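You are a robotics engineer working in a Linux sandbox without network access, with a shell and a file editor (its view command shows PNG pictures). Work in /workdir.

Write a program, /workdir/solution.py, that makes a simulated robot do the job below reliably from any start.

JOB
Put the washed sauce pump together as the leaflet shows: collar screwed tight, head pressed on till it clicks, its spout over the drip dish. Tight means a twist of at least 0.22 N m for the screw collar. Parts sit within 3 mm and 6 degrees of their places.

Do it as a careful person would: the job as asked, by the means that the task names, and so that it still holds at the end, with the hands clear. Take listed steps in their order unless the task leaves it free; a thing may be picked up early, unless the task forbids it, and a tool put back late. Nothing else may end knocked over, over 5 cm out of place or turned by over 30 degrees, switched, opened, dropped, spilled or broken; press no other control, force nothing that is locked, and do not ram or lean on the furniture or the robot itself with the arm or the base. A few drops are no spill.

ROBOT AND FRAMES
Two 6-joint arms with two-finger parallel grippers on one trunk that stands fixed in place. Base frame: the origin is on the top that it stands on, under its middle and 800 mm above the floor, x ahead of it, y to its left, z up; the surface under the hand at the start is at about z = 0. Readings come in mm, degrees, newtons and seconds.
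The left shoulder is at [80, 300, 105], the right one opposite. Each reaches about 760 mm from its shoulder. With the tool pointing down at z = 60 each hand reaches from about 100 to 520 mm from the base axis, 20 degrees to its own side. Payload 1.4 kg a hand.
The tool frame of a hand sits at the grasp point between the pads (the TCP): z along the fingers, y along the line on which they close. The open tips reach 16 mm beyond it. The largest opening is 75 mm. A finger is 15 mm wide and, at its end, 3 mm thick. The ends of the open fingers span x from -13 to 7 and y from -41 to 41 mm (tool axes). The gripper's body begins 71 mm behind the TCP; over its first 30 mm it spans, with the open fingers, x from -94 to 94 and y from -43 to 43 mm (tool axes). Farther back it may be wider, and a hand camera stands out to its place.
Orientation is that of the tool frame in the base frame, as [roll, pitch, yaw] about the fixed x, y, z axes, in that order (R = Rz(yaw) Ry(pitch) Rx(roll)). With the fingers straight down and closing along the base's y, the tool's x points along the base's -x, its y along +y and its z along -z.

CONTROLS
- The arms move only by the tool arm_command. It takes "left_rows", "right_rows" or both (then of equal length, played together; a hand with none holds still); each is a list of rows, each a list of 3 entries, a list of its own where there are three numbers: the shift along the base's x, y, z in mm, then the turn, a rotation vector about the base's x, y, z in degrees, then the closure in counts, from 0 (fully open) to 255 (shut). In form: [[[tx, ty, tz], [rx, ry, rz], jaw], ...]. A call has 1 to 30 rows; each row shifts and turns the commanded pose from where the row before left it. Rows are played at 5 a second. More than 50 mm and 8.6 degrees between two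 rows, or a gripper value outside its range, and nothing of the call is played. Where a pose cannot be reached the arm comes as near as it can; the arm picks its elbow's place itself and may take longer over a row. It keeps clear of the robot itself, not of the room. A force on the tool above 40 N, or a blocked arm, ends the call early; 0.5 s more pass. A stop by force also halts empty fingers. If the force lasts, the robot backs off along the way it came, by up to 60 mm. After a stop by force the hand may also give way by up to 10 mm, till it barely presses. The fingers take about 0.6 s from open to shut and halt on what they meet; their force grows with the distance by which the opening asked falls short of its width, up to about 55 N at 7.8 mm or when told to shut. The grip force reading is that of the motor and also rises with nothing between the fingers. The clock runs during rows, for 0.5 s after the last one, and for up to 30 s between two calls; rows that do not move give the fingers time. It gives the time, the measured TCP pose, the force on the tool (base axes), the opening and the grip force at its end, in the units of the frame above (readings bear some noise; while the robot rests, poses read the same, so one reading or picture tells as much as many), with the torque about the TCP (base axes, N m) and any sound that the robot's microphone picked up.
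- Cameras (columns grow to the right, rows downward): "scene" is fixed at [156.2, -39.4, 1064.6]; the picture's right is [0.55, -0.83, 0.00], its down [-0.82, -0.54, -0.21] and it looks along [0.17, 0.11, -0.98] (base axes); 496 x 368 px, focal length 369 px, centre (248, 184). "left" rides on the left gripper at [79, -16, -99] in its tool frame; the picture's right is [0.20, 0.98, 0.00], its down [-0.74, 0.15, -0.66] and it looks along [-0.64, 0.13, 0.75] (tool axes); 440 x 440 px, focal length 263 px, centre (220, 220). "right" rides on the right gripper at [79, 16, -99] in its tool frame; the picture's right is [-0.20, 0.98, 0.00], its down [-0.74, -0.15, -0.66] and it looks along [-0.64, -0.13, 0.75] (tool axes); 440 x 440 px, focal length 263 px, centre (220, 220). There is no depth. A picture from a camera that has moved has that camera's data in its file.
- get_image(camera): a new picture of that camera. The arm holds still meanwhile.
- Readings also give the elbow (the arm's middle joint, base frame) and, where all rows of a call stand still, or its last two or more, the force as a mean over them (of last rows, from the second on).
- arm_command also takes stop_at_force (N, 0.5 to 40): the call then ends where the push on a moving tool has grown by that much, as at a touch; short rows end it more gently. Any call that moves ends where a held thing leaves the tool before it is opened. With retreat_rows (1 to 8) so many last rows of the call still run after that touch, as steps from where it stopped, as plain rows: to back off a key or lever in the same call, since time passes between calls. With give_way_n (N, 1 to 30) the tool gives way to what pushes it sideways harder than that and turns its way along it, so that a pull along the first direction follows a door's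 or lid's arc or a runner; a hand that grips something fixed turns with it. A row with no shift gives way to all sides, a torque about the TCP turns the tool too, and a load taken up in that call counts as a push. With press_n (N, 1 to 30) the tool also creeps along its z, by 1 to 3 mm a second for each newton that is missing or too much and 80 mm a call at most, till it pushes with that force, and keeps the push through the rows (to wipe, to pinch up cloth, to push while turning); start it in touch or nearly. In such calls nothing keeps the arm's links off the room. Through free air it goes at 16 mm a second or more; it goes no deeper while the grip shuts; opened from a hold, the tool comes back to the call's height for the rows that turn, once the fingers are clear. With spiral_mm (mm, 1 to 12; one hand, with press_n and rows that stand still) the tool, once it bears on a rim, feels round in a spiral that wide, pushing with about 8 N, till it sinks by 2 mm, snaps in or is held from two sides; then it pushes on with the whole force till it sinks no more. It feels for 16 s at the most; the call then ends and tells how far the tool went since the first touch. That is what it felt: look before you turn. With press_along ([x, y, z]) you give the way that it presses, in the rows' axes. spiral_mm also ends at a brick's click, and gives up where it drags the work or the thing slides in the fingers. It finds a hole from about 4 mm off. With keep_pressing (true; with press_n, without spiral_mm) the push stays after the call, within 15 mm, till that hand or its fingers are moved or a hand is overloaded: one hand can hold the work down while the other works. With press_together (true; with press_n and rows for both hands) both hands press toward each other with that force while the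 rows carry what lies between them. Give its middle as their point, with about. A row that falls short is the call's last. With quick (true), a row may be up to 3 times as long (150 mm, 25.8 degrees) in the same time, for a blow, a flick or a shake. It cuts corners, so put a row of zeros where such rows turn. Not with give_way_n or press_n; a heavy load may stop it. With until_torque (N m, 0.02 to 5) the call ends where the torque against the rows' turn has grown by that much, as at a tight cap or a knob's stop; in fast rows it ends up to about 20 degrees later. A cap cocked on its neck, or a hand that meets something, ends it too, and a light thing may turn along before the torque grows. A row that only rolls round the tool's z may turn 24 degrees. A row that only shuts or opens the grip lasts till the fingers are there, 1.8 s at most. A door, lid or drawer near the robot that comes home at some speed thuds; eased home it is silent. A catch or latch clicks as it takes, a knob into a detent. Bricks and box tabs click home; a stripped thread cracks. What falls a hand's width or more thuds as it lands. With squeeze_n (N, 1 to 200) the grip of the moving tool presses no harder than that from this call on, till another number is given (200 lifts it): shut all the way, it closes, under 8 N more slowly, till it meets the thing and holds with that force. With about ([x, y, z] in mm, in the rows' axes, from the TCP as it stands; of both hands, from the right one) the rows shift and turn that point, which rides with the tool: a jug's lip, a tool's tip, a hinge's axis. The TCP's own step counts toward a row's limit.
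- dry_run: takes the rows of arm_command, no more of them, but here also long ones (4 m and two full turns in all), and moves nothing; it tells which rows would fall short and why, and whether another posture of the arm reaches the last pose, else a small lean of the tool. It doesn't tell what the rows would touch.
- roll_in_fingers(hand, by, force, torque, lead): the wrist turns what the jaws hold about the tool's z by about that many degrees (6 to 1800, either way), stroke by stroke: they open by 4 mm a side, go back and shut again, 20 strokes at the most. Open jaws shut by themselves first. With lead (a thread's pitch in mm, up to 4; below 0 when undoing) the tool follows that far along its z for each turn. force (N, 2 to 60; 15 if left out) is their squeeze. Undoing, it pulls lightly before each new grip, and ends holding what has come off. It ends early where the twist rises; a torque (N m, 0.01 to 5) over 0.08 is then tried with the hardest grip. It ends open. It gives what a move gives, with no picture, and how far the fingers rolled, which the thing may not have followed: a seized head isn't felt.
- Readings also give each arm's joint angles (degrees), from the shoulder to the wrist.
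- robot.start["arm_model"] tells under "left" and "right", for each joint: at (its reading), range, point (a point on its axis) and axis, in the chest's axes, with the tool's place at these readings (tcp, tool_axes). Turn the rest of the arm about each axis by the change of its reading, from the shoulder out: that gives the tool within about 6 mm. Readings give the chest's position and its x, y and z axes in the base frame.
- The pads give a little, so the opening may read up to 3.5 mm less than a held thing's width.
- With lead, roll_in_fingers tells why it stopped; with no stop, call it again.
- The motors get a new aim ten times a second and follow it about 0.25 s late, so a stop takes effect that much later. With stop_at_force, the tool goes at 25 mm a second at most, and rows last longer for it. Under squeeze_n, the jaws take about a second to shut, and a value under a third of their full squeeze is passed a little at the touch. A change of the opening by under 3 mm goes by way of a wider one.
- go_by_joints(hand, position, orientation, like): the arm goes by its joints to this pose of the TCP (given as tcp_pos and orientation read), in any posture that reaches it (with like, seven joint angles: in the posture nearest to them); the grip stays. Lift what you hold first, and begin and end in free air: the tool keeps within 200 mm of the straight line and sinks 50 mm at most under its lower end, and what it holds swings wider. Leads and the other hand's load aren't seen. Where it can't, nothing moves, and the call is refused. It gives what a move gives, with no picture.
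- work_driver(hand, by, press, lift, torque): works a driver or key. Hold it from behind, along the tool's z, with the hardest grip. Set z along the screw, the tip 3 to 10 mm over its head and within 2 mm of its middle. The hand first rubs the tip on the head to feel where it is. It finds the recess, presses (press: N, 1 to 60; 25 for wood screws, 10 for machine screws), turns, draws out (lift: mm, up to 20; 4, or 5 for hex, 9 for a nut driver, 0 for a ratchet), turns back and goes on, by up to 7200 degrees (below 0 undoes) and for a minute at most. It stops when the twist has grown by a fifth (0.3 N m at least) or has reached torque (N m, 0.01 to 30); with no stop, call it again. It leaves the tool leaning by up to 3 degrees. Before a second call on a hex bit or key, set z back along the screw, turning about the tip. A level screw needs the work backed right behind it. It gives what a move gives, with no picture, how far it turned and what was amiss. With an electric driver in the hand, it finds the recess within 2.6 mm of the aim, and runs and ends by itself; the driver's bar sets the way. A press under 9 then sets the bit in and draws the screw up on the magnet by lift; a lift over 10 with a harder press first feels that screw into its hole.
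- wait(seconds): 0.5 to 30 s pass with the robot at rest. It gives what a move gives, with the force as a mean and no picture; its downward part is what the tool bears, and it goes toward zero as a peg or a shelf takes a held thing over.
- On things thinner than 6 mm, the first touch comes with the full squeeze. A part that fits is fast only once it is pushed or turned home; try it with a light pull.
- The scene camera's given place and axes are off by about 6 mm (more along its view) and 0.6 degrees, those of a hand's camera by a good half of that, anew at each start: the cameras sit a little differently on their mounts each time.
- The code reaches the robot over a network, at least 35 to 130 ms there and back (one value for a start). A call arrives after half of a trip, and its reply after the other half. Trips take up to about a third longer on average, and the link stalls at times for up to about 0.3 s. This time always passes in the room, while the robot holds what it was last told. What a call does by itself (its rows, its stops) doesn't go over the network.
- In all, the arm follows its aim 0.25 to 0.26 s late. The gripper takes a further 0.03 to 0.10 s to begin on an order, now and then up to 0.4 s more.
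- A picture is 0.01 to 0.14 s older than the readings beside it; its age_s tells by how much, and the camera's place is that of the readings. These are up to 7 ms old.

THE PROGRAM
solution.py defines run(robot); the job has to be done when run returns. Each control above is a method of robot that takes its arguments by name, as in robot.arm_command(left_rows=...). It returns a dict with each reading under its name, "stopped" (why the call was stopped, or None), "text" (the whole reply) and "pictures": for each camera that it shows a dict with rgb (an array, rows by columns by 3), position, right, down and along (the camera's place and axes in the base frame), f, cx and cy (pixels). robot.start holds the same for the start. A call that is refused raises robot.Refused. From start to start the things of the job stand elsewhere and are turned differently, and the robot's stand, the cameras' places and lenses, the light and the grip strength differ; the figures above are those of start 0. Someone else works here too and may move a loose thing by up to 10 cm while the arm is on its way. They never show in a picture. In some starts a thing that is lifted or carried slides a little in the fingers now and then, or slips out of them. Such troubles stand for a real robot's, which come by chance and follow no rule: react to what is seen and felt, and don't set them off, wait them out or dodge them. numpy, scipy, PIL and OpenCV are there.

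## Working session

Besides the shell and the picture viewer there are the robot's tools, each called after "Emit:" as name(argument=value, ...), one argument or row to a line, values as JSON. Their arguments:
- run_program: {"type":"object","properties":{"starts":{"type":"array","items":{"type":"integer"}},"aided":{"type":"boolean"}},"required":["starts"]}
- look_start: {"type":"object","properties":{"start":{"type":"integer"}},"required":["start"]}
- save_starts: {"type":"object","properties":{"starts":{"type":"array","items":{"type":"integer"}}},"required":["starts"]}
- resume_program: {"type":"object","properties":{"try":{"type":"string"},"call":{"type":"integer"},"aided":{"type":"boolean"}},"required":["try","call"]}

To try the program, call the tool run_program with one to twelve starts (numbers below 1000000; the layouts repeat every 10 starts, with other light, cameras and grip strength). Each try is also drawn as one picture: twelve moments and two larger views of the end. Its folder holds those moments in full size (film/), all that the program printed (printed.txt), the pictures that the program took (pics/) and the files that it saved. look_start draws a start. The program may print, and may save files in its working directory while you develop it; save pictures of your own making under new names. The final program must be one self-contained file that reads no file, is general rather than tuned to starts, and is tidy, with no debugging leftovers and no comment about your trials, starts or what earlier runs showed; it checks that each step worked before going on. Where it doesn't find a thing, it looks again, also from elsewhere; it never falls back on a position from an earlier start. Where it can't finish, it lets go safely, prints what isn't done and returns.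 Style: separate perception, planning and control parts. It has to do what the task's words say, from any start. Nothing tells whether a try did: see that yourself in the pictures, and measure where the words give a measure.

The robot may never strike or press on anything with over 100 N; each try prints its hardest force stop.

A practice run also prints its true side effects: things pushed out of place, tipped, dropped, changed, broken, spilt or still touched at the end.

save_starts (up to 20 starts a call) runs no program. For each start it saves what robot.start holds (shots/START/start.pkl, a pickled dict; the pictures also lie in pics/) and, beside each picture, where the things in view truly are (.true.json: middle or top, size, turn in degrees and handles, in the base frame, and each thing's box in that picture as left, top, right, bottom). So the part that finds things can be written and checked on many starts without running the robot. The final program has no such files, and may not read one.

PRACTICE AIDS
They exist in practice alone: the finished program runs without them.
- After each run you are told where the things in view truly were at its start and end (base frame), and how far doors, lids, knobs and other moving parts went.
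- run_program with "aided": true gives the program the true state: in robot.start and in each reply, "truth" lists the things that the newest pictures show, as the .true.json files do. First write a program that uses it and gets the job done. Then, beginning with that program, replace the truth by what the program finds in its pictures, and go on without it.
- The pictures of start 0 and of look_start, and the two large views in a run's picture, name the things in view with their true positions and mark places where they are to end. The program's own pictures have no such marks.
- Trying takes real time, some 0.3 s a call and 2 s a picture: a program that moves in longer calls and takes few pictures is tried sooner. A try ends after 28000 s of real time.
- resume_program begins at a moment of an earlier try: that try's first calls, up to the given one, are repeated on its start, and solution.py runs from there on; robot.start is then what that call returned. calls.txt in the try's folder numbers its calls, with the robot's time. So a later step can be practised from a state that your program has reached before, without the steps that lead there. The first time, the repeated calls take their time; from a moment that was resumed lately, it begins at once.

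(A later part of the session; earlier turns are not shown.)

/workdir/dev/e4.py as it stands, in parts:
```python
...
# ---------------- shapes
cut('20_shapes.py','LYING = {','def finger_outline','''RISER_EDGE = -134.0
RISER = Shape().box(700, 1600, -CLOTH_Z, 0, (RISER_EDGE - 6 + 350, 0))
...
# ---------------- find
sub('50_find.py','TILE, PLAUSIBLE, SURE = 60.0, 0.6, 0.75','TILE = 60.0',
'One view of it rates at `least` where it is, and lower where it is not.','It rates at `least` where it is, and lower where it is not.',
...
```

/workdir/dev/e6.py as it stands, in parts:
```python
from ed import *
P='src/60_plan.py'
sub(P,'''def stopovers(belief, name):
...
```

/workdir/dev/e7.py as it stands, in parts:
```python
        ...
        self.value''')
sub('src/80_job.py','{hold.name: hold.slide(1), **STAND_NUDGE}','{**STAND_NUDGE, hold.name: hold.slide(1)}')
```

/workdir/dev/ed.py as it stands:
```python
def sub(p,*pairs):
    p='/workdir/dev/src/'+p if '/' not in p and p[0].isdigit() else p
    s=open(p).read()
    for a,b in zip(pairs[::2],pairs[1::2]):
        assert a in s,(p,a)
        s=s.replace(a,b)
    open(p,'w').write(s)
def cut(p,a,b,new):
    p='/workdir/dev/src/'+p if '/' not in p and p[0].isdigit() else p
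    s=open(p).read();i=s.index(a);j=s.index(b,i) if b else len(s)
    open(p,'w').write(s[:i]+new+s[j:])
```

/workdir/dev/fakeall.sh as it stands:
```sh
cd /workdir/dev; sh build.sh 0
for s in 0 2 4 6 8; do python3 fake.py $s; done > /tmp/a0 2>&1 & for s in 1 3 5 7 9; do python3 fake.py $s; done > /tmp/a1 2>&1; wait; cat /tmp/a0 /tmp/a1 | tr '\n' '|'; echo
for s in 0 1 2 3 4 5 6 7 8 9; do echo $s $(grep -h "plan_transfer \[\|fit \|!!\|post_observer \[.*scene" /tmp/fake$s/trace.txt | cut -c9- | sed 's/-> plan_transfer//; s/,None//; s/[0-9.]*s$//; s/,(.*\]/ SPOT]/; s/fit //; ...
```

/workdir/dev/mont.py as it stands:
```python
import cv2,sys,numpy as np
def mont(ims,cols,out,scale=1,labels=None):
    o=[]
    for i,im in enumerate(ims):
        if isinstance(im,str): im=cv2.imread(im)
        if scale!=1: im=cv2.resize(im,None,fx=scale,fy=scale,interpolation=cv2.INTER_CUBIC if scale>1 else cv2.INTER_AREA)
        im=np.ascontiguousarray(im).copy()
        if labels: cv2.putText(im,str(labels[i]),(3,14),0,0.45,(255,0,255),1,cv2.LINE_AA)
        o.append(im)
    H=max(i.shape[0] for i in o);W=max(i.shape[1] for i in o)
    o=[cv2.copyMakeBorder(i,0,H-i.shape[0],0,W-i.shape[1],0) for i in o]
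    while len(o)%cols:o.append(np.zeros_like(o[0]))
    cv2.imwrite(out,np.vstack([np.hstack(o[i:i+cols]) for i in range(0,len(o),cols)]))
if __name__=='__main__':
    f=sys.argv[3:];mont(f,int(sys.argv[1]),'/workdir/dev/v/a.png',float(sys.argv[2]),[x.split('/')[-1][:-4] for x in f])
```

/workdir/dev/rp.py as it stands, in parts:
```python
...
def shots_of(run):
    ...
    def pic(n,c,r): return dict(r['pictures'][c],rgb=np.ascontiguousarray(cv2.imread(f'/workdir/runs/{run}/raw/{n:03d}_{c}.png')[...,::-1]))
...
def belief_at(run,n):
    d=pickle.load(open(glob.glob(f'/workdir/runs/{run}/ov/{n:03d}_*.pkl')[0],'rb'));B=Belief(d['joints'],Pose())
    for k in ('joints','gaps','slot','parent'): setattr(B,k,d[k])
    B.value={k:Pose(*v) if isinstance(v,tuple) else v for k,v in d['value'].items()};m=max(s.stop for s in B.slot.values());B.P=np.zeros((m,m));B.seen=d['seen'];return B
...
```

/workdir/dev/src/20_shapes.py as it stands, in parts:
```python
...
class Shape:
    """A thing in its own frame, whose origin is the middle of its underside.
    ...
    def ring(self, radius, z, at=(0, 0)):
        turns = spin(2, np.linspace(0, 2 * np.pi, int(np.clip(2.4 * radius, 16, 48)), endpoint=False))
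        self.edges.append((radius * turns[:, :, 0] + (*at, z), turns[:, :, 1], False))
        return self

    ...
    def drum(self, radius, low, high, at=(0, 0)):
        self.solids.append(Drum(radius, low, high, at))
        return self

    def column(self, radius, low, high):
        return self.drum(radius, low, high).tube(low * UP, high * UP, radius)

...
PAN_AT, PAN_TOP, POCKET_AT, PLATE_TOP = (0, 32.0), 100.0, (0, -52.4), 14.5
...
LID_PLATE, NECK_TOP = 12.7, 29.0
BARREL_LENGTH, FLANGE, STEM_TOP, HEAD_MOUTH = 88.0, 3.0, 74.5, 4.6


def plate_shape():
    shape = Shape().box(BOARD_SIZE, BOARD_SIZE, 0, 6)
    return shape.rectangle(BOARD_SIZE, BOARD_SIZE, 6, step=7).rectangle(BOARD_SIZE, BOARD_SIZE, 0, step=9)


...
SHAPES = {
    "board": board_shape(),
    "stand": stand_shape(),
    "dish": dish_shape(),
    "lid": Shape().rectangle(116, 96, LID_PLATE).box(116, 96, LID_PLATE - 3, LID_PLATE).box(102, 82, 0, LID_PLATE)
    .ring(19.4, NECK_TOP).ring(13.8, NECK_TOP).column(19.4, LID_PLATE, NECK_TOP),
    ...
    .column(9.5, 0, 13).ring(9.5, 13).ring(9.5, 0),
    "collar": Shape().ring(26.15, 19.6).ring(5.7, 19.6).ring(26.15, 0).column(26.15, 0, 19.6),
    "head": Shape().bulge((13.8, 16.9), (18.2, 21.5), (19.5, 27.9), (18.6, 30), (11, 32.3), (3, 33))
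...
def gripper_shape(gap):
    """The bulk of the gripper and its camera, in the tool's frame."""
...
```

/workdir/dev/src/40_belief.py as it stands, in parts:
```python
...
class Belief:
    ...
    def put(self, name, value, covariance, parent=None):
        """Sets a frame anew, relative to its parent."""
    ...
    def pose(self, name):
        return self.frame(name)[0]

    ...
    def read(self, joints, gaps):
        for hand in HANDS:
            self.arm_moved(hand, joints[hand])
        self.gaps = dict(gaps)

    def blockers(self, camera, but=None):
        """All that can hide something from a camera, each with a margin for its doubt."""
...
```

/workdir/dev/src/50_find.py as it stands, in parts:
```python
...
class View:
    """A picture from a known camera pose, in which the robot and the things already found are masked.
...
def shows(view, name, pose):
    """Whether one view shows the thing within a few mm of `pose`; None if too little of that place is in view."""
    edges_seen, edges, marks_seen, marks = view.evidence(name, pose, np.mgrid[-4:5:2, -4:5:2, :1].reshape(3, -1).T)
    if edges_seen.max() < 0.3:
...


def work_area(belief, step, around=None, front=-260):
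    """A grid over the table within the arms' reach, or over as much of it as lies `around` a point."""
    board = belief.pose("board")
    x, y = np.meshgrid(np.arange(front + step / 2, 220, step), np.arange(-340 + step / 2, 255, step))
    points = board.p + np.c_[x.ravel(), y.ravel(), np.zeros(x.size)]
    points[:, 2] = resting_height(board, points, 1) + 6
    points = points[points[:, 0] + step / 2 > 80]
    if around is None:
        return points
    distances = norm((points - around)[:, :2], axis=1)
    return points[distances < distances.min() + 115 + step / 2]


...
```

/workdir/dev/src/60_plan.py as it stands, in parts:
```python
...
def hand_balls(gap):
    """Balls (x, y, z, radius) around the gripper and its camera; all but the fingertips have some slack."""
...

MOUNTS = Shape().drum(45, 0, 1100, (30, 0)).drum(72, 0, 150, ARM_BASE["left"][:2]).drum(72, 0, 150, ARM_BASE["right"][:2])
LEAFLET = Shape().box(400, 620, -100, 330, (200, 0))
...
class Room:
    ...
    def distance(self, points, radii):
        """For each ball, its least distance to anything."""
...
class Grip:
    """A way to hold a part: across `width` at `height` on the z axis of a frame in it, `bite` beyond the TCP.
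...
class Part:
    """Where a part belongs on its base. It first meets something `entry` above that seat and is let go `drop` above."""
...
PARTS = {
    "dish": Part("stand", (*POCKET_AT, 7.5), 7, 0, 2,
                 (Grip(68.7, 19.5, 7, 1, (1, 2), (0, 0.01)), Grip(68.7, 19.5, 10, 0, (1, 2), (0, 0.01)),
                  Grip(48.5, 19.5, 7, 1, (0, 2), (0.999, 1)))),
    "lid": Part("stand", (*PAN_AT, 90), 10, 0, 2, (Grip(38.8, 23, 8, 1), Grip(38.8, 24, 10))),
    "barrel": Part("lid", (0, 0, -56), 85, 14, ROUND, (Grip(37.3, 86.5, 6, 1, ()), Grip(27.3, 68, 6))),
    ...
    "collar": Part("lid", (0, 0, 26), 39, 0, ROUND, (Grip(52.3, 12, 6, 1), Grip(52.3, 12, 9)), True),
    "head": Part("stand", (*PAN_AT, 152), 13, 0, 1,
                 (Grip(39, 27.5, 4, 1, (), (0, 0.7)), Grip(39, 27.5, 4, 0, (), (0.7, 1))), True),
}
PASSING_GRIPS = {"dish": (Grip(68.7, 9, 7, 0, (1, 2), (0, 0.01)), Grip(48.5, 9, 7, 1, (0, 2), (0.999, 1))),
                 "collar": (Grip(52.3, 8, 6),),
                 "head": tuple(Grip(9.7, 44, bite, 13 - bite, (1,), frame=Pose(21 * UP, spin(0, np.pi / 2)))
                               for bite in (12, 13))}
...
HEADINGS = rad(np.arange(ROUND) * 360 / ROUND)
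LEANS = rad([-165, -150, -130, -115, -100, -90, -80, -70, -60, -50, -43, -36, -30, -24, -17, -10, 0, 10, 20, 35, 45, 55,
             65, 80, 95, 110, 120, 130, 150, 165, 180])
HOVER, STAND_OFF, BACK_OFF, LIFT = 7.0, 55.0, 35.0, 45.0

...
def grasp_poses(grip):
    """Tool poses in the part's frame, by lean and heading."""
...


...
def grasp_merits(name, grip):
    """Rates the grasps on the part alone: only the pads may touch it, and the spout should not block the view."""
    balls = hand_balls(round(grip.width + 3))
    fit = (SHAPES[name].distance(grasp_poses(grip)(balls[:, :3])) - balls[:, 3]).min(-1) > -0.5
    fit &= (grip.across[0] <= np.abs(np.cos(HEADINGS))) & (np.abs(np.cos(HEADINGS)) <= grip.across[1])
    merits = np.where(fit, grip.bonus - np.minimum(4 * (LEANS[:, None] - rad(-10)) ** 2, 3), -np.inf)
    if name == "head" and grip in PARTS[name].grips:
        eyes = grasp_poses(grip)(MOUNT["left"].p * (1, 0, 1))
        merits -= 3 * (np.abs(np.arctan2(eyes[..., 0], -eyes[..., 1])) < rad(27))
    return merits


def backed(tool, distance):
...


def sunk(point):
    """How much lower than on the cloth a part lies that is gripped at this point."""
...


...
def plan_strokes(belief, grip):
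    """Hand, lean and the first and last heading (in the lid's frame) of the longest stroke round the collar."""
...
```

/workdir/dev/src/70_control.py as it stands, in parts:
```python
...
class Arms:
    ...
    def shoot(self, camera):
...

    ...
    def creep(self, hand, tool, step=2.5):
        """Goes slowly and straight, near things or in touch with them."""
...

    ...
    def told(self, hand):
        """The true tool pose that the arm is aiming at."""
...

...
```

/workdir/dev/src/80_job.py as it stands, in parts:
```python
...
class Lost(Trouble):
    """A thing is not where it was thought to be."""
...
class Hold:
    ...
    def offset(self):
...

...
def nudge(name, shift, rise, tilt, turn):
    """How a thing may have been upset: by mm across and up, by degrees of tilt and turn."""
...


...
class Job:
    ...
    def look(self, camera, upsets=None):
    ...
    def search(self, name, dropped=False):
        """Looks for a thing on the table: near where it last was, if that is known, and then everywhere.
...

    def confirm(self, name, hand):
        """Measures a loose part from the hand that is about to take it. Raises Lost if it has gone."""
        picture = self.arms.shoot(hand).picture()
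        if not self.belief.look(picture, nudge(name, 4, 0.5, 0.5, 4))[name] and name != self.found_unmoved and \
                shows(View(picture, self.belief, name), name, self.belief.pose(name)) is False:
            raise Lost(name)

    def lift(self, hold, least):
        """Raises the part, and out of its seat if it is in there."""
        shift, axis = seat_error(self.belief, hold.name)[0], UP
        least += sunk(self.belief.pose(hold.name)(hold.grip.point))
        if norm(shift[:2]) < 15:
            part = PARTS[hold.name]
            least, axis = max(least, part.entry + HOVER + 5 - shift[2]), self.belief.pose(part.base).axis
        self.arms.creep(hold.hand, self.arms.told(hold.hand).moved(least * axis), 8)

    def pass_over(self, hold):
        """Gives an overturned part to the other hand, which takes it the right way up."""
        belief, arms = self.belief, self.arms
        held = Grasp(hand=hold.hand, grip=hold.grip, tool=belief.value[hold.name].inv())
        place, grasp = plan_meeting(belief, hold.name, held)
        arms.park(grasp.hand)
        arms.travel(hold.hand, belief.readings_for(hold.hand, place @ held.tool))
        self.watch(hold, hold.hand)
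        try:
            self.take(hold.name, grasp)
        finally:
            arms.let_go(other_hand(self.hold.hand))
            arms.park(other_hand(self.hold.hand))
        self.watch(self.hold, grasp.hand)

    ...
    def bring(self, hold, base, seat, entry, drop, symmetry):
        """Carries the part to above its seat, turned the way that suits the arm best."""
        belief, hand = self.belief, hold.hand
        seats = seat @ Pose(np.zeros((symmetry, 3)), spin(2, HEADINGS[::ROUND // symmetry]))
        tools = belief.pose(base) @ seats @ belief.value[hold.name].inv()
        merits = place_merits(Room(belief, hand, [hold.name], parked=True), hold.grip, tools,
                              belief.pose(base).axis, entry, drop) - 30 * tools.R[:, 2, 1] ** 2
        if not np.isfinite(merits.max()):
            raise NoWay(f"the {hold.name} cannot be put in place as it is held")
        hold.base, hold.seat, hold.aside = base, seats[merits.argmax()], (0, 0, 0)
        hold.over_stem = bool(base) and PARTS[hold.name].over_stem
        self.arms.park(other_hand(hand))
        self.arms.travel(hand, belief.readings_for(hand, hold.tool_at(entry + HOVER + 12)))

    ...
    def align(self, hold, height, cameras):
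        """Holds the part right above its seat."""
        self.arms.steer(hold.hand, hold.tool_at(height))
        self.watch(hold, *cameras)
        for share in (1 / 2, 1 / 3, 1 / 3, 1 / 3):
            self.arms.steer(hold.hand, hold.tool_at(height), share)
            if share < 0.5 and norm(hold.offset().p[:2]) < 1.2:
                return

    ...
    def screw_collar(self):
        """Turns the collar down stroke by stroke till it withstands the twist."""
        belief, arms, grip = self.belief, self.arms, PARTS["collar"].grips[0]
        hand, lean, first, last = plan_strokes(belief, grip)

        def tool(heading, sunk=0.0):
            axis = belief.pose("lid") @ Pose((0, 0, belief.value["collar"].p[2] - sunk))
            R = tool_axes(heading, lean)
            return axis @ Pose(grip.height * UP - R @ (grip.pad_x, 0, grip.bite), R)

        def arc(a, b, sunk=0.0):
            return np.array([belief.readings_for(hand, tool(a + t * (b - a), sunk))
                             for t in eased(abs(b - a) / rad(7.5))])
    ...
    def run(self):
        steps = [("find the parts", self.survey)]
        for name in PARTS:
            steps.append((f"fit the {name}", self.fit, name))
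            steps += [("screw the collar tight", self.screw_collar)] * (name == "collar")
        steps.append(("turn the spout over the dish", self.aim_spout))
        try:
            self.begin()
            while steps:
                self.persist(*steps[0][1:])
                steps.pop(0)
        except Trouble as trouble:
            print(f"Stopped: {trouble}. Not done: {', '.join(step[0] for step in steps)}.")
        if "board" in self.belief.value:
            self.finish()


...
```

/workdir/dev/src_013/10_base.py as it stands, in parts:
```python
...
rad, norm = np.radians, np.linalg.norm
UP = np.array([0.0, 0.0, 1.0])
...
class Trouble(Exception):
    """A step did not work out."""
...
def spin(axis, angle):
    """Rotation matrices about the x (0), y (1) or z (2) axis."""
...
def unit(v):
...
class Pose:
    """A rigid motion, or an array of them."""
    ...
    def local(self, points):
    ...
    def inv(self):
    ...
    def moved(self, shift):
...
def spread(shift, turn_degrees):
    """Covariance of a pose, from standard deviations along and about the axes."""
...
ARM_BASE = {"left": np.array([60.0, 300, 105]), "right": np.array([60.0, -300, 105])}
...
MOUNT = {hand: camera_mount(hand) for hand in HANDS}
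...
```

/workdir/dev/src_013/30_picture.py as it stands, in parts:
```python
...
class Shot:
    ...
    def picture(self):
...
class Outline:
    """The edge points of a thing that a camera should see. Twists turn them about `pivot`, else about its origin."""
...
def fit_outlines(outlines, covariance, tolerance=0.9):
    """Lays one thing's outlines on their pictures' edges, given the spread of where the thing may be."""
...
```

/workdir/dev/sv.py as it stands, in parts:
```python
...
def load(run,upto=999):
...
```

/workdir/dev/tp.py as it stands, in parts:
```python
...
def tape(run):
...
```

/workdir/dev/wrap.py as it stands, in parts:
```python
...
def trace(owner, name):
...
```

View /workdir/dev/v/a.png

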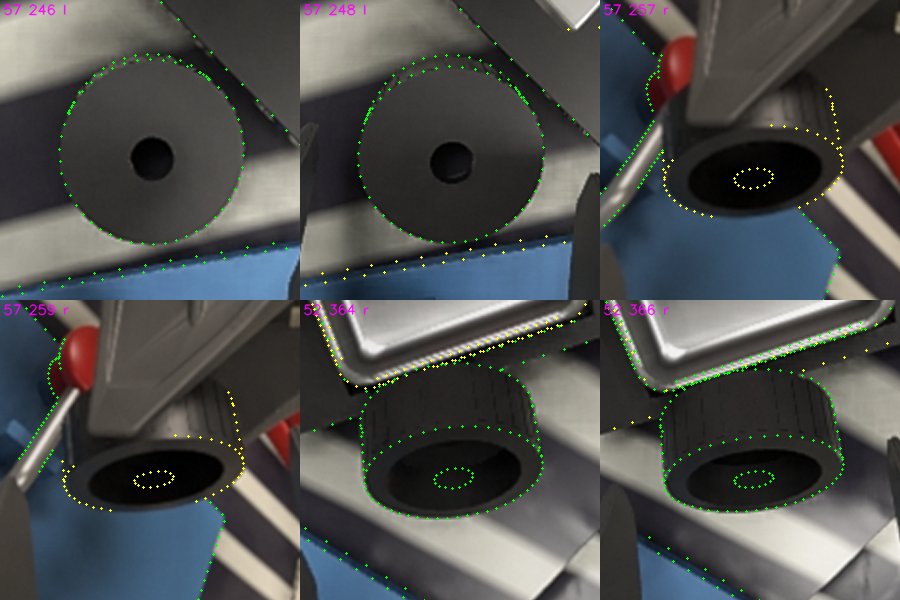

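```bash
cd /workdir/dev && cat t_drop.py && python3 - <<'E'
from ed import *
sub('20_shapes.py','Shape().ring(26.15, 19.6).ring(5.7, 19.6).ring(26.15, 0).column(26.15, 0, 19.6)','Shape().ring(26.15, COLLAR_TOP).ring(COLLAR_HOLE, COLLAR_TOP).ring(26.15, 0).ring(COLLAR_MOUTH, 0)\n    .column(26.15, 0, COLLAR_TOP)',
'BARREL_LENGTH, FLANGE, STEM_TOP, HEAD_MOUTH = 88.0, 3.0, 74.5, 4.6\n','BARREL_LENGTH, FLANGE, STEM_TOP, HEAD_MOUTH = 88.0, 3.0, 74.5, 4.6\nCOLLAR_TOP, COLLAR_HOLE, COLLAR_MOUTH = 19.6, 5.7, 19.9\n')
E
sh build.sh 0; cat tp.py
cat > t_up.py <<'E'
from rp import *
import re
for run in sys.argv[1:]:
    L=open(f'/workdir/runs/{run}/trace.txt').read().split('\n');ns=[];left=0
    for l in L:
        if ' take collar' in l: left=2
        elif left and ' look ' in l: ns.append(int(l[:4]));left-=1
    S={s.n:s for s in shots_of(run)};o=[]
    for n in ns[:12]:
        B=belief_at(run,n);pic=S[n].picture();pose,cam=B.pose('collar'),B.pose(pic.camera+' camera');eye=pose.local(cam.p);el=unit(eye-(0,0,10))[2];top=el>0;sup=[]
        for r in (5.7,19.9):
            ol=Outline(pic,cam,Shape().ring(r,19.6*top),pose,B.blockers(pic.camera,'collar'))
            sup.append(fit_outlines([ol],spread(1.5,1)).support if len(ol)>8 else np.nan)
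        t=S[n].truth['collar'];o.append('%d el%.2f s%.2f w%.2f t%.0f'%(n,el,*sup,t['tilt']))
    print(run[-2:],' | '.join(o))
E
python3 t_up.py 016_start5{0,1,2,3,4} > /tmp/o1 & python3 t_up.py 016_start5{5,6,7,8,9} 013_start4{0,1,2,3,4,5} > /tmp/o2; wait; cat /tmp/o1 /tmp/o2
```

```text
import sys,time
from rp import *
run,name,nb,a,b=sys.argv[1],sys.argv[2],*map(int,sys.argv[3:6])
S=[s for s in shots_of(run) if a<=s.n<=b];B=belief_at(run,nb)
B.parent[name]=None;B.drop(name)
for h in HANDS: B.P[B.slot[h],B.slot[h]]=np.diag((0.15*ARM_DOUBT)**2)
B.read(S[-1].joints,S[-1].gaps)
tr=S[-1].truth.get(name);print(len(S),'shots; truth',tr and (tr['centre'],tr['yaw'],tr['tilt']))
t=time.time();sv=Survey(B,S);v=sv.views()
f=locate(v,B.pose('board'),name,work_area(B,TILE,np.array(tr['centre'])+(40,30,0)),True)
print(f.rating,f.leaning,fmt(f.pose(SHAPES[name].middle)),'tilt',np.degrees(np.arccos(f.pose.axis[2])),time.time()-t)
B.put(name,f.pose,spread(1,1));t=time.time()
try:
    g,spot=plan_transfer(B,name,[]);print(g.merit,g.hand,g.grip.width,g.grip.bite,spot and spot.p,time.time()-t)
    if g.grip not in PARTS[name].grips:
        p,g2=plan_meeting(B,name,g);print('meet',fmt(p.p),fmt(p.axis,2),g2.merit,g2.hand,g2.grip.width,time.time()-t)
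except Trouble as e: print(e)
from lib import *
def tape(run):
    f=open(f'/workdir/runs/{run}/tape.pkl','rb');o=[]
    while True:
        try:o.append(pickle.load(f))
        except EOFError:return o
def commanded(T):
    """(index, hand, q_cmd, reply, kwargs) by summing the rows."""
    c={h:forward(h,read_joints(T[0][2],h)) for h in HANDS};o=[]
    for i,(n,k,r) in enumerate(T):
        for h in HANDS:
            if h+'_rows' in k:
                for t,w,j in k[h+'_rows']:c[h]=c[h].nudged(np.r_[t,rad(w)])
                if r['stopped'] or 'press_n' in k:c[h]=forward(h,read_joints(r,h))
                else:o.append((i,h,inverse(h,c[h])[0],r,k))
    return o
def jac(h,q):
    p,a,t=chain(h,q);return np.vstack([np.cross(a,t.p-p).T/1000,a.T])

def fmt(v,d=1): return '('+' '.join('%.*f'%(d,x) for x in np.ravel(v))+')'
50 230 el0.55 s1.00 w0.26 t12 | 232 el0.46 s1.00 w0.28 t12 | 258 el0.24 s1.00 w0.41 t9 | 260 el0.14 s0.86 w0.58 t9
51 317 el0.56 s1.00 w0.30 t0 | 319 el0.47 s1.00 w0.43 t0 | 344 el-0.99 s1.00 w0.13 t0 | 346 el-0.99 s0.75 w0.09 t0 | 355 el0.54 s0.19 w1.00 t101 | 357 el0.44 s0.25 w1.00 t101 | 386 el0.50 s0.36 w0.95 t178 | 388 el0.45 s0.09 w0.98 t178
52 337 el0.53 s1.00 w0.23 t0 | 339 el0.45 s1.00 w0.23 t0 | 364 el0.53 s0.19 w0.96 t141 | 366 el0.45 s0.00 w0.85 t141 | 392 el0.24 s0.67 w0.95 t177 | 394 el0.13 s0.80 w0.90 t177 | 420 el0.25 s0.50 w0.78 t177 | 422 el0.14 s0.70 w0.82 t177 | 460 el0.52 s0.17 w0.89 t177 | 462 el0.43 s0.36 w0.89 t177 | 505 el0.24 s0.80 w0.90 t177 | 507 el0.12 s0.60 w0.82 t177
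55 260 el0.54 s1.00 w0.28 t0 | 262 el0.45 s1.00 w0.23 t0 | 288 el-0.97 s0.31 w0.02 t0 | 306 el0.54 s1.00 w0.28 t0 | 308 el0.45 s1.00 w0.28 t0[ WARN:0@2.279] global loadsave.cpp:275 findDecoder imread_('/workdir/runs/016_start56/raw/073_left.png'): can't open/read file: check file path/integrity
Traceback (most recent call last):
  File "/workdir/dev/t_up.py", line 8, in <module>
    S={s.n:s for s in shots_of(run)};o=[]
                      ~~~~~~~~^^^^^
  File "/workdir/dev/rp.py", line 13, in shots_of
    s=Shot(c,pic(n,c,r),{h:read_joints(last,h) for h in HANDS},{h:last[h+'_finger_gap'] for h in HANDS});s.n=n;s.truth=dict(truth);o.append(s)
             ~~~^^^^^^^
  File "/workdir/dev/rp.py", line 6, in pic
    def pic(n,c,r): return dict(r['pictures'][c],rgb=np.ascontiguousarray(cv2.imread(f'/workdir/runs/{run}/raw/{n:03d}_{c}.png')[...,::-1]))
                                                                          ~~~~~~~~~~~~~~~~~~~~~~~~~~~~~~~~~~~~~~~~~~~~~~~~~~~~~~^^^^^^^^^^
TypeError: 'NoneType' object is not subscriptable
[ WARN:0@7.552] global loadsave.cpp:275 findDecoder imread_('/workdir/runs/016_start53/raw/055_left.png'): can't open/read file: check file path/integrity
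Traceback (most recent call last):
  File "/workdir/dev/t_up.py", line 8, in <module>
    S={s.n:s for s in shots_of(run)};o=[]
                      ~~~~~~~~^^^^^
  File "/workdir/dev/rp.py", line 13, in shots_of
    s=Shot(c,pic(n,c,r),{h:read_joints(last,h) for h in HANDS},{h:last[h+'_finger_gap'] for h in HANDS});s.n=n;s.truth=dict(truth);o.append(s)
             ~~~^^^^^^^
  File "/workdir/dev/rp.py", line 6, in pic
    def pic(n,c,r): return dict(r['pictures'][c],rgb=np.ascontiguousarray(cv2.imread(f'/workdir/runs/{run}/raw/{n:03d}_{c}.png')[...,::-1]))
                                                                          ~~~~~~~~~~~~~~~~~~~~~~~~~~~~~~~~~~~~~~~~~~~~~~~~~~~~~~^^^^^^^^^^
TypeError: 'NoneType' object is not subscriptable
```

```bash
cd /workdir/dev && cat tbias.py; ls ../runs/016_start56/raw | wc -l; ls ../runs/016_start56/ ; du -sh ../runs; df -h /workdir | tail -1; cat tg.py
```

```text
import sys
from rp import *
import re
out=[]
for run in sys.argv[1:]:
    T=tape(run);c={h:np.array(T[0][2][h+'_tcp_pos'],float) for h in HANDS}
    for n,(name,k,r) in enumerate(T):
        if name!='arm_command': continue
        for h in HANDS:
            rows=k.get(h+'_rows')
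            if not rows: continue
            c[h]=c[h]+np.sum([x[0] for x in rows],0)
            if r['stopped'] or any('out of reach' in x for x in r): c[h]=np.array(r[h+'_tcp_pos'],float);continue
            if len(rows)>=9:
                s=[norm(x[0]) for x in rows[-7:]]
                if all(a>b for a,b in zip(s,s[1:])) and 8<s[0]<25 and s[-1]<0.12*s[0]: out.append((run[-2:],n,*(c[h]-r[h+'_tcp_pos']),r[h+'_wrist_force'][2],r[h+'_finger_force']))
A=np.array([o[2:] for o in out]);print(len(A))
for nm,m in (('empty',A[:,4]<20),('held',A[:,4]>20)):
    print(nm,'z',np.percentile(A[m,2],[0,.5,5,50,95,100]).round(1),'xy',np.percentile(norm(A[m,:2],axis=1),[50,95,99.5,100]).round(1),'Fz',np.percentile(A[m,3],[0,5,50,95,99.5,100]).round(1))
print([(o[0],o[1],round(o[4],1)) for o in out if o[4]<-4][:30])
177
calls.txt
film
film.png
ov
pics
printed.txt
raw
solution.py
state_ball.pkl
state_barrel.pkl
state_collar.pkl
state_dish.pkl
state_head.pkl
state_lid.pkl
state_piston.pkl
state_spring.pkl
tape.pkl
trace.txt
3.9G	../runs
/dev/vda        252G  7.1G   75G   9% /
from tp import *
import re
for s in sys.argv[1:]:
    L=open(f'/workdir/runs/{s}/trace.txt').read().split('\n')
    a=[int(l.split()[0]) for l in L if re.search(r'\d+ +screw_collar',l)];b=[int(l.split()[0]) for l in L if 'fit head' in l]
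    if not a: continue
    T=tape(s);o=[]
    for n in range(a[0],b[0]+16):
        name,k,r=T[n];tr={x['name']:x for x in r.get('truth',[])}
        if name=='get_image':
            g=lambda m:tr.get(m,{});c=g('screw collar');l=g('pump lid')
            if c and l:o.append('%d:%d/%d z%d %s'%(n,c['yaw'],l['yaw'],c['centre'][2]-l['centre'][2],fmt(l['centre'][:2],0)))
        elif 'until_torque' in k and r['stopped']: o.append('STOP'+re.search(r'row (\d+)',r['stopped']).group(1))
        for l in L:
            if l.startswith('%3d '%n) and ' bear' in l and n<b[0]: o.append('b'+l.split()[-1][:-1])
    print(s,' '.join(o))
```

```bash
cd /workdir/dev && sed -i "s/r\[h+'_finger_force'\]))/r[h+'_finger_force'],norm(r[h+'_wrist_force'])))/; s/^print(\[(o\[0\].*/print('norm',np.percentile(A[:,5],[50,95,99,99.8,100]).round(1));print([(o[0],o[1],round(o[4],1),round(o[7],1)) for o in out if o[7]>6.5][:30])/" tbias.py && python3 tbias.py 013_start4{0..9} 016_start5{0..9}; for r in 53 56; do ls ../runs/016_start$r/raw | wc -l; grep -c get_image ../runs/016_start$r/calls.txt; done; ls ../runs/016_start56/raw | sed -n 38,48p | tr '\n' ' '
```

```text
1959
empty z [-13.3 -12.6  -7.9   0.4   2.4   6. ] xy [ 1.5  8.3 13.3 14.4] Fz [-5.4 -1.9 -0.1  1.6  3.2  4.3]
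held z [-70.6 -66.3 -10.1   2.   11.6  20.5] xy [ 1.6 17.1 57.5 63.2] Fz [-6.5 -3.3 -0.4  3.5 20.2 21. ]
norm [ 1.4  5.8 10.3 20.2 21. ]
[('41', 132, np.float64(9.1), np.float64(7.7)), ('42', 215, np.float64(1.8), np.float64(6.9)), ('43', 108, np.float64(14.4), np.float64(9.4)), ('44', 102, np.float64(8.7), np.float64(7.3)), ('44', 106, np.float64(13.6), np.float64(7.6)), ('44', 119, np.float64(1.7), np.float64(6.5)), ('44', 407, np.float64(5.7), np.float64(9.0)), ('45', 182, np.float64(4.0), np.float64(10.2)), ('48', 81, np.float64(11.0), np.float64(7.6)), ('49', 26, np.float64(1.1), np.float64(6.5)), ('49', 106, np.float64(13.7), np.float64(7.8)), ('50', 67, np.float64(-0.8), np.float64(7.1)), ('50', 83, np.float64(-0.3), np.float64(9.2)), ('50', 113, np.float64(10.9), np.float64(9.3)), ('50', 118, np.float64(17.3), np.float64(10.4)), ('50', 281, np.float64(-0.8), np.float64(7.0)), ('51', 64, np.float64(0.4), np.float64(7.2)), ('51', 266, np.float64(1.3), np.float64(6.7)), ('52', 421, np.float64(-0.5), np.float64(7.9)), ('52', 435, np.float64(-18.9), np.float64(9.7)), ('52', 447, np.float64(2.4), np.float64(6.5)), ('52', 477, np.float64(-17.7), np.float64(7.6)), ('52', 484, np.float64(-20.6), np.float64(8.9)), ('52', 488, np.float64(-28.1), np.float64(7.7)), ('52', 580, np.float64(5.0), np.float64(6.6)), ('52', 633, np.float64(2.1), np.float64(7.1)), ('52', 640, np.float64(3.4), np.float64(6.5)), ('52', 678, np.float64(-22.7), np.float64(7.8)), ('52', 681, np.float64(-29.1), np.float64(7.9)), ('52', 682, np.float64(-31.8), np.float64(7.8))]
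172
169
177
174
090_right.png 094_right.png 095_left.png 097_right.png 098_left.png 103_right.png 104_left.png 107_right.png 108_left.png 111_right.png 113_right.png 
```

```bash
cd /workdir/dev && sed -i '$ d' tbias.py && cat >> tbias.py <<'E'
from collections import defaultdict
D=defaultdict(list)
for o in out:
    if o[4]<-4: D[o[0]].append('%d:%d%s'%(o[1],o[4],'e'*(o[6]<20)))
for k,v in D.items(): print(k,len(v),' '.join(v[:: max(1,len(v)//45)]))
E
python3 tbias.py 013_start4{0..9} 016_start5{0..9} | tail -n +4; python3 - <<'E'
from rp import *
for run in ('016_start52','016_start57'):
  for n,(name,k,r) in enumerate(tape(run)):
    if r.get('stopped') or any('out of reach' in x for x in r): print(run,n,str(r.get('stopped'))[:200],[x for x in r if 'reach' in x])
E
```

```text
51 88 749:-5e 796:-4e 802:-4e 808:-4e 814:-4e 820:-4e 826:-4e 832:-5e 838:-5e 844:-5e 850:-5e 856:-4e 862:-5e 868:-5e 874:-6e 880:-5e 886:-6e 892:-5e 898:-6e 904:-6e 910:-6e 912:-5e 915:-6e 921:-6e 927:-6e 933:-6e 939:-7e 945:-7e 951:-7e 957:-8e 963:-7e 969:-7e 975:-7e 981:-8e 987:-7e 993:-8e 999:-9e 1005:-8e 1011:-9e 1017:-9e 1023:-9e 1029:-9e 1035:-9e 1037:-10e 1040:-9e 1046:-10e 1052:-9e 1058:-10e 1064:-10e 1070:-8e 1076:-10e 1082:-10e 1088:-10e 1094:-10e 1100:-10e 1106:-10e 1112:-10e 1118:-11e 1124:-11e 1130:-10e 1136:-11e 1142:-11e 1148:-12e 1154:-11e 1160:-10e 1162:-11e 1165:-11e 1171:-10e 1177:-11e 1183:-11e 1189:-11e 1195:-12e 1201:-12e 1207:-12e 1213:-11e 1219:-11e 1225:-11e 1231:-11e 1237:-12e 1243:-12e 1249:-10e 1255:-12e 1261:-12e 1267:-13e 1273:-11e 1279:-12e 1285:-13e 1286:-11e
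52 52 431:-7 434:-14 435:-18 436:-20 443:-12 471:-5 474:-11 475:-13 476:-15 477:-17 484:-20 487:-26 488:-28 545:-5 548:-11 549:-10 575:-5 605:-5 665:-4 668:-11 669:-15 670:-17 671:-19 678:-22 681:-29 682:-31 683:-33 684:-35 691:-37 694:-42 695:-45 696:-46 697:-48 704:-50 707:-55 708:-57 709:-58 710:-59 717:-61 720:-64 721:-64 722:-65 723:-65 730:-66 733:-69 734:-69 735:-70 736:-70 886:-6 887:-8 888:-10 889:-11
016_start52 737 stopped in row 11 (right hand): the force on the tool passed its limit at 40 N (the readings are from after the stop); the commanded pose is now the measured one []
```

```bash
cd /workdir/dev && python3 - <<'E'
import re,glob,numpy as np
o=[]
for f in sorted(glob.glob('/workdir/runs/01[36]_*/trace.txt')):
    h=None
    for l in open(f):
        m=re.search(r'\d +align (\w+)@\(.*?\)\S* ?\S*\)-?\d+ ([\d.]+)',l)
        if m and '->' not in l: h=float(m.group(2))
        m=re.search(r'-> align None (\w+)@\((\S+) (\S+) (\S+?)\)',l)
        if m and h is not None: o.append((f[-12:-10],m.group(1),round(float(m.group(4))-h,1)))
z=np.array([x[2] for x in o if x[0]!='52']);print(len(z),np.percentile(z,[0,1,50,99,100]));print([x for x in o if x[2]>2][:40])
E
```

```text
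205 [-5.9   -4.496 -0.1    2.596  3.2  ]
[('47', 'piston', 3.1), ('49', 'dish', 2.5), ('52', 'collar', 6.9), ('52', 'collar', 5.6), ('52', 'collar', 6.6), ('52', 'collar', 5.2), ('52', 'collar', 4.6), ('52', 'collar', 3.7), ('52', 'collar', 2.1), ('52', 'collar', 4.0), ('55', 'spring', 2.6), ('57', 'piston', 3.2)]
```

```bash
cd /workdir/dev && python3 - <<'E'
from ed import *
sub('50_find.py','def work_area(','''def wrong_way_up(belief, picture):
    """Whether the collar shows its wide mouth where its small hole should be, or the other way round."""
    pose, camera = belief.pose("collar"), belief.pose(picture.camera + " camera")
    facing = unit(pose.local(camera.p) - SHAPES["collar"].middle)[2]
    rings = [Outline(picture, camera, Shape().ring(radius, COLLAR_TOP * (facing > 0)), pose,
                     belief.blockers(picture.camera, "collar")) for radius in (COLLAR_HOLE, COLLAR_MOUTH)]
    if abs(facing) < 0.2 or min(map(len, rings)) < 9:
        return False
    hole, mouth = (fit_outlines([ring], spread(1.5, 1)).support for ring in rings)
    return (mouth - hole) * np.sign(facing) > 0.3


def work_area(''')
cut('80_job.py','    def confirm(','    def pass_over(','''    def confirm(self, name, hand):
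        """Measures a loose part from the hand that is about to take it. Raises Lost if it has gone."""
        belief, picture = self.belief, self.arms.shoot(hand).picture()
        if not belief.look(picture, nudge(name, 4, 0.5, 0.5, 4))[name] and name != self.found_unmoved and \\
                shows(View(picture, belief, name), name, belief.pose(name)) is False:
            raise Lost(name)
        if name == "collar" and self.hold is None and wrong_way_up(belief, picture):
            belief.put(name, belief.pose(name) @ Pose(COLLAR_TOP * UP, spin(0, np.pi)), spread(1, 1))
            raise Trouble("the collar lies the other way up")

    def lift(self, hold, least):
        """Raises the part, and out of its seat if it is in there."""
        part, pose, axis = PARTS[hold.name], self.belief.pose(hold.name), UP
        seat = self.belief.pose(part.base) @ Pose(part.seat)
        least += sunk(pose(hold.grip.point))
        if norm(seat.local(pose.p)[:2]) < 15:
            lowest = seat.local(pose(SHAPES[hold.name].cloud))[:, 2].min()
            least, axis = max(least, part.entry + CLEAR - lowest), seat.axis
        self.arms.creep(hold.hand, self.arms.told(hold.hand).moved(least * axis), 8)

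''')
sub('80_job.py','entry + HOVER + 12','entry + CLEAR',
'''            if share < 0.5 and norm(hold.offset().p[:2]) < 1.2:
''','''            if share < 0.5 and hold.offset().p[2] > height + 4.5:
                raise Trouble(f"the {hold.name} is held up above its place")
            if share < 0.5 and norm(hold.offset().p[:2]) < 1.2:
''',
'''        hand, lean, first, last = plan_strokes(belief, grip)
''','''        self.fit("collar")
        hand, lean, first, last = plan_strokes(belief, grip)
''',
'''            steps.append((f"fit the {name}", self.fit, name))
            steps += [("screw the collar tight", self.screw_collar)] * (name == "collar")
''','''            steps.append((f"fit the {name}", self.fit, name))
            if name == "collar":
                steps.append(("screw the collar tight", self.screw_collar))
''')
sub('60_plan.py','entry + HOVER + 12','entry + CLEAR','HOVER, STAND_OFF, BACK_OFF, LIFT = 7.0, 55.0, 35.0, 45.0','HOVER, CLEAR, STAND_OFF, BACK_OFF, LIFT = 7.0, 19.0, 55.0, 35.0, 45.0',
'MOUNTS = Shape().drum(45, 0, 1100, (30, 0)).drum(72, 0, 150, ARM_BASE["left"][:2]).drum(72, 0, 150, ARM_BASE["right"][:2])',
'MOUNTS = Shape().drum(45, 0, 1100, (30, 0)).drum(72, 0, 150, (60, 300)).drum(72, 0, 150, (60, -300))')
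cut('60_plan.py','    balls = hand_balls(round(grip.width + 3))','    if name == "head" and grip in','''    tools, balls = grasp_poses(grip), hand_balls(round(grip.width + 3))
    fit = (SHAPES[name].distance(tools(balls[:, :3])) - balls[:, 3]).min(-1) > -0.5
    fit &= (grip.across[0] <= np.abs(np.cos(HEADINGS))) & (np.abs(np.cos(HEADINGS)) <= grip.across[1])
    if name == "head":
        for gap, away in ((grip.width + 3, 0), (grip.opening, 0), (grip.opening, 12), (grip.opening, 25)):
            fit &= gripper_shape(round(gap)).distance(backed(tools, away).inv()(SPOUT)).min(-1) > 6
    merits = np.where(fit, grip.bonus - np.minimum(4 * (LEANS[:, None] - rad(-10)) ** 2, 3), -np.inf)
''')
sub('60_plan.py','eyes = grasp_poses(grip)(MOUNT','eyes = tools(MOUNT')
sub('20_shapes.py','\n\ndef plate_shape','SPOUT = np.vstack([np.linspace((0, -22, 21), (0, -67, 21), 10), np.linspace((0, -71, 17), (0, -82, 5), 4)])\n\n\ndef plate_shape')
E
python3 - <<'E'
from lib import *
import pickle
old={(i):np.isfinite(grasp_merits('head',g)) for i,g in enumerate(PARTS['head'].grips+PASSING_GRIPS['head'])}
pickle.dump(old,open('/tmp/old.pkl','wb'))
E
sh build.sh 0; cat lib.py | head -20; python3 - <<'E'
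from lib import *
import pickle
old=pickle.load(open('/tmp/old.pkl','rb'))
for i,g in enumerate(PARTS['head'].grips+PASSING_GRIPS['head']):
    n=np.isfinite(grasp_merits('head',g));print(i,old[i].sum(),n.sum(),n.sum(1))
E
```

```text
import glob,sys,pickle,time,os
os.environ.setdefault('OMP_NUM_THREADS','1');os.environ.setdefault('OPENBLAS_NUM_THREADS','1')
sys.path.insert(0,'/workdir/dev')
for _f in sorted(glob.glob('/workdir/dev/src/[0-9]*.py')): exec(compile(open(_f).read(),_f,'exec'))
exec(compile(open('/workdir/dev/util.py').read(),'/workdir/dev/util.py','exec'))
from mont import mont
np.set_printoptions(precision=2,suppress=True,linewidth=170)
0 412 412 [14  9  9  7  7  9  9 14 16 18 18 18 18 18 18 18 18 18 16 12 10 11  9  9  9  9  9 14 16 16 16]
1 0 0 [0 0 0 0 0 0 0 0 0 0 0 0 0 0 0 0 0 0 0 0 0 0 0 0 0 0 0 0 0 0 0]
2 439 439 [ 0  0 36 36 36 36 36 24 10  2  2  2  2  2  2  2  2  2  2 16 32 36 36 36 36 13  0  0  0  0  0]
3 451 451 [ 0  0 36 36 36 36 36 26 12  2  2  2  2  2  2  2  2  2  2 16 32 36 36 36 36 21  0  0  0  0  0]
```

```bash
cd /workdir/dev && python3 - <<'E'
from lib import *
for g in PARTS['head'].grips:
    tools, balls = grasp_poses(g), hand_balls(round(g.width + 3))
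    fit = (SHAPES['head'].distance(tools(balls[:, :3])) - balls[:, 3]).min(-1) > -0.5
    fit &= (g.across[0] <= np.abs(np.cos(HEADINGS))) & (np.abs(np.cos(HEADINGS)) <= g.across[1])
    d=np.min([gripper_shape(round(gap)).distance(backed(tools, away).inv()(SPOUT)).min(-1) for gap, away in ((g.width + 3, 0), (g.opening, 0), (g.opening, 12), (g.opening, 25))],0)
    print(fit.sum(),fit.sum(1))
    for i in (6,8,10,12,14,16,18): print(round(np.degrees(LEANS[i])),' '.join('%d:%.0f'%(10*j,d[i,j]) for j in range(19) if fit[i,j]))
E
grep -h "take head" ../runs/01[36]_*/trace.txt | cut -c10- | sed 's/^ *//' | sort | uniq -c | sort -rn | head -30
```

```text
437 [16  9  9  9  9  9  9 18 18 18 18 18 18 18 18 18 18 18 18 16 12 12  9  9  9  9  9 14 18 18 16]
-80 
-60 50:5 60:7 70:10 80:15 90:16 100:15 110:10 120:8 130:5
-43 50:7 60:10 70:13 80:16 90:21 100:16 110:13 120:10 130:7
-30 50:7 60:10 70:13 80:16 90:21 100:16 110:13 120:10 130:7
-17 50:8 60:10 70:13 80:17 90:21 100:17 110:13 120:10 130:8
0 50:7 60:10 70:13 80:16 90:21 100:16 110:13 120:10 130:7
20 50:7 60:9 70:12 80:16 90:21 100:16 110:12 120:9 130:7
152 [4 8 4 2 4 2 4 4 8 8 8 8 8 6 4 4 6 6 6 6 4 4 2 2 2 2 4 4 8 8 2]
-80 
-60 30:2 40:4 140:4 150:2
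-43 0:-2 30:2 40:4 140:4 150:2 180:-2
-30 0:-2 30:2 40:5 140:5 150:2 180:-2
-17 40:5 140:5
0 40:4 140:4
20 40:4 140:4
      2 take head right m15.1 w39 b4 lean-36
      2 take head right m14.6 w39 b4 lean-43
      1 take head right m9.9 w39 b4 lean-43
      1 take head right m9.2 w39 b4 lean-36
      1 take head right m8.4 w39 b4 lean-50
      1 take head right m5.0 w10 b12 lean-35
      1 take head right m4.6 w10 b12 lean-35
      1 take head right m15.0 w39 b4 lean-30
      1 take head right m14.8 w39 b4 lean-36
      1 take head right m14.7 w39 b4 lean-43
      1 take head right m14.4 w39 b4 lean-36
      1 take head right m14.2 w39 b4 lean-43
      1 take head right m14.1 w39 b4 lean-50
      1 take head right m14.0 w39 b4 lean-50
      1 take head right m13.7 w39 b4 lean-43
      1 take head right m13.7 w39 b4 lean-36
      1 take head right m13.2 w39 b4 lean-30
      1 take head right m13.0 w39 b4 lean-43
      1 take head right m12.8 w39 b4 lean-36
      1 take head right m12.7 w39 b4 lean-36
      1 take head right m12.1 w39 b4 lean-36
      1 take head right m11.8 w39 b4 lean-50
      1 take head right m11.7 w39 b4 lean-50
      1 take head right m10.8 w39 b4 lean-36
      1 take head right m-2.8 w39 b4 lean20
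      1 take head left m9.6 w39 b4 lean-80
      1 take head left m9.5 w39 b4 lean-80
      1 take head left m9.4 w39 b4 lean-100
      1 take head left m9.0 w39 b4 lean-50
      1 take head left m8.4 w39 b4 lean-80
```

```bash
cd /workdir/dev && cp /tmp/fake0/trace.txt /tmp/old0.txt; for s in 0 1 2 3 4 5 6 7 8 9; do grep -h -A3 "fit head" /tmp/fake$s/trace.txt | grep -o "\-> plan_transfer.*" ; done; python3 - <<'E'
from ed import *
sub('60_plan.py','''    "head": Part("stand", (*PAN_AT, 152), 13, 0, 1,
                 (Grip(39, 27.5, 4, 1, (), (0, 0.7)), Grip(39, 27.5, 4, 0, (), (0.7, 1))), True),
''','''    "head": Part("stand", (*PAN_AT, 152), 13, 0, 1, (Grip(39, 27.5, 4, 1, ()),), True),
''')
E
sh fakeall.sh
```

```text
-> plan_transfer [left m14.0 w39 b4 lean-50,None] 0.4s
-> plan_transfer [right m11.6 w39 b4 lean-50,None] 0.4s
-> plan_transfer [right m9.0 w39 b4 lean-50,None] 0.4s
-> plan_transfer [right m14.0 w39 b4 lean-50,None] 0.4s
-> plan_transfer [left m12.1 w39 b4 lean-43,None] 0.4s
-> plan_transfer [right m13.7 w39 b4 lean-36,None] 0.4s
-> plan_transfer [right m14.6 w39 b4 lean-43,None] 0.5s
-> plan_transfer [right m12.8 w39 b4 lean-50,None] 0.4s
-> plan_transfer [right m14.7 w39 b4 lean-43,None] 0.5s
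-> plan_transfer [right m14.7 w39 b4 lean-43,None] 0.5s
0 t 510 pics 107 calls 269 cpu 30|2 t 543 pics 112 calls 286 cpu 35|4 t 497 pics 107 calls 269 cpu 22|6 t 535 pics 112 calls 286 cpu 32|8 t 490 pics 107 calls 266 cpu 32|1 t 531 pics 112 calls 284 cpu 42|3 t 530 pics 112 calls 285 cpu 32|5 t 583 pics 117 calls 305 cpu 36|7 t 531 pics 112 calls 286 cpu 30|9 t 535 pics 112 calls 286 cpu 40|
0 dish [L m13.8 -30] !! NoWay the R camera has no view of that NOOBS lid [L m11.0 -43] barrel [R m11.3 -70] ball [R m13.7 -24] spring [L m14.3 -43] piston [R m14.9 -30] collar [R m13.7 -24] collar head [L m14.0 -50]
1 dish [L m13.9 -10 SPOT] [R m14.1 -30] lid [L m14.5 -30] barrel [R m14.8 -36] ball [R m13.7 -24] spring [L m15.4 -30] piston [R m15.5 -30] collar [L m14.4 -30] !! NoWay the R camera has no view of that NOOBS collar head [R m11.6 -50]
2 dish [L m14.4 -10 SPOT] [R m14.4 -30] lid [L m13.5 -43] barrel [R m13.2 -50] ball [R m13.8 -24] spring [R m15.8 -24] piston [R m14.9 -36] collar [R m14.1 -30] collar head [R m9.0 -50]
3 dish [L m16.0 -10 SPOT] [R m14.4 -30] lid [L m14.3 -30] barrel [R m14.3 -43] ball [R m14.2 -24] spring [R m15.4 -30] piston [L m14.7 -43] collar [R m14.3 -30] collar head [R m14.0 -50]
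4 dish [L m13.6 -24] lid [L m14.2 -36] barrel [R m14.3 -43] ball [L m10.4 -36] spring [R m15.6 -24] piston [L m14.7 -43] collar [R m14.1 -30] collar head [L m12.1 -43]
5 dish [L m14.6 -10 SPOT] [R m14.4 -30] lid [R m12.5 -36] barrel [R m14.8 -36] ball [R m13.3 -30] spring [L m12.7 -50] piston [R m15.5 -30] collar [R m14.0 -30] collar head [L m16.0 -10 SPOT] [R m15.5 -30]
6 dish [L m13.1 -10 SPOT] [R m14.4 -30] lid [R m14.5 -30] barrel [R m14.8 -36] ball [L m8.8 -43] spring [R m15.6 -24] piston [R m15.2 -36] collar [R m14.0 -30] collar head [R m14.6 -43]
7 dish [L m15.3 -10 SPOT] [L m14.4 -30] lid [R m14.2 -36] barrel [R m14.8 -36] ball [R m13.9 -24] spring [R m15.8 -24] piston [L m13.0 -60] collar [R m14.5 -30] collar head [R m12.8 -50]
8 dish [L m9.5 -24] !! NoWay the R camera has no view of that NOOBS lid [L m14.5 -30] barrel [R m14.8 -36] ball [L m12.6 -36] spring [R m13.0 -50] piston [R m15.3 -30] collar [R m12.2 -36] collar head [R m14.7 -43]
9 dish [R m12.5 -30 SPOT] [R m14.4 -30] lid [L m14.5 -30] barrel [R m14.8 -36] ball [L m11.5 -30] spring [R m15.4 -30] piston [R m15.2 -36] collar [L m13.8 -36] !! NoWay the R camera has no view of that NOOBS collar head [R m14.7 -43]
```

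```bash
cd /workdir/dev && python3 - <<'E'
from lib import *
g=PARTS['head'].grips[0]
tools, balls = grasp_poses(g), hand_balls(round(g.width + 3))
fit = (SHAPES['head'].distance(tools(balls[:, :3])) - balls[:, 3]).min(-1) > -0.5
d=np.array([gripper_shape(round(gap)).distance(backed(tools, away).inv()(SPOUT)).min(-1) for gap, away in ((g.width + 3, 0), (g.opening, 0), (g.opening, 12), (g.opening, 25))])
for i in (4,5,6,7,9,11): print(round(np.degrees(LEANS[i])),' '.join('%d:%.1f/%.1f'%(10*j,d[0,i,j],d[1:,i,j].min()) for j in range(36) if fit[i,j] and d[:,i,j].min()<9))
E
for r in 53 56; do grep -A14 "take head left m9\|take head left m8" ../runs/016_start$r/trace.txt | grep -v " look \| \. l" | cut -c1-120 | head -20; done
```

```text
-100 10:-0.7/-1.0 170:-0.7/-1.0 220:2.0/6.0 230:5.2/9.9 240:7.9/14.5 300:7.9/14.5 310:5.2/9.9 320:2.0/6.0
-90 220:3.6/6.7 230:6.8/10.6 310:6.8/10.6 320:3.6/6.7
-80 190:-0.7/-1.0 220:4.1/8.4 230:6.9/12.4 310:6.9/12.4 320:4.1/8.4 350:-0.7/-1.0
-70 50:3.6/6.4 60:5.0/8.0 70:8.0/8.0 80:9.0/9.0 90:8.7/8.7 100:9.0/9.0 110:8.0/8.0 120:5.0/8.0 130:3.6/6.4 190:-0.7/-1.0 220:4.1/9.6 230:6.9/13.1 310:6.9/13.1 320:4.1/9.6 350:-0.7/-1.0
-50 30:1.9/4.8 40:4.1/7.7 50:6.9/10.2 130:6.9/10.2 140:4.1/7.7 150:1.9/4.8 210:1.9/5.7 220:4.1/9.8 230:6.9/13.1 310:6.9/13.1 320:4.1/9.8 330:1.9/5.7
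-36 0:-1.0/-1.5 30:2.3/6.3 40:4.8/9.8 50:7.0/13.1 130:7.0/13.1 140:4.8/9.8 150:2.3/6.3 180:-1.0/-1.5 220:4.1/8.8 230:6.9/12.7 310:6.9/12.7 320:4.1/8.8
377  832  take head left m9.4 w39 b4 lean-100
379  870   . r 33 at (246.9 -400.0 291.6) lag (-0.5 -0.3 2.4) (-0.1 -0.2 0.1) F (1.8 0.8 2.1) T (0.00 0.01 -0.05) gap 74
383  876   shows head False
383  876   !! Lost the head is not where it was
383  876  !! Lost the head is not where it was
383  876 recover .
385  882  search head False
385  882   tour . 150.00
--
399  909  take head left m9.5 w39 b4 lean-80
400  944   . r 22 at (247.2 -399.8 288.8) lag (-0.2 -0.2 -0.4) (0.1 -0.4 -0.5) F (1.2 1.0 -1.6) T (0.00 -0.01 -0.05) gap
406  956   !! Lost the head is not where it was
406  956  !! Lost the head is not where it was
406  956 recover .
408  962  search head False
408  962   tour . 150.00
--
435 1055   take head left m9.6 w39 b4 lean-80
443 1070   . r 6 at (249.7 -52.2 172.2) lag (-1.9 -1.1 -1.5) (-0.7 0.3 0.0) F (-0.4 -0.5 -0.6) T (-0.04 -0.02 0.01) gap 
444 1074   . r 14 at (225.2 -74.8 184.4) lag (-2.0 1.1 -0.3) (-0.3 0.1 0.2) F (-0.6 -0.2 -0.8) T (0.01 -0.02 0.02) gap 3
390  885  take head left m8.4 w39 b4 lean-80
391  919   . r 16 at (252.7 -402.1 293.2) lag (2.2 0.3 1.8) (0.2 -0.4 -0.1) F (1.3 0.5 0.2) T (-0.02 0.01 -0.03) gap 74.
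397  932   !! Lost the head is not where it was
397  932  !! Lost the head is not where it was
397  932 recover .
399  937  search head False
399  937   tour . 150.00
```

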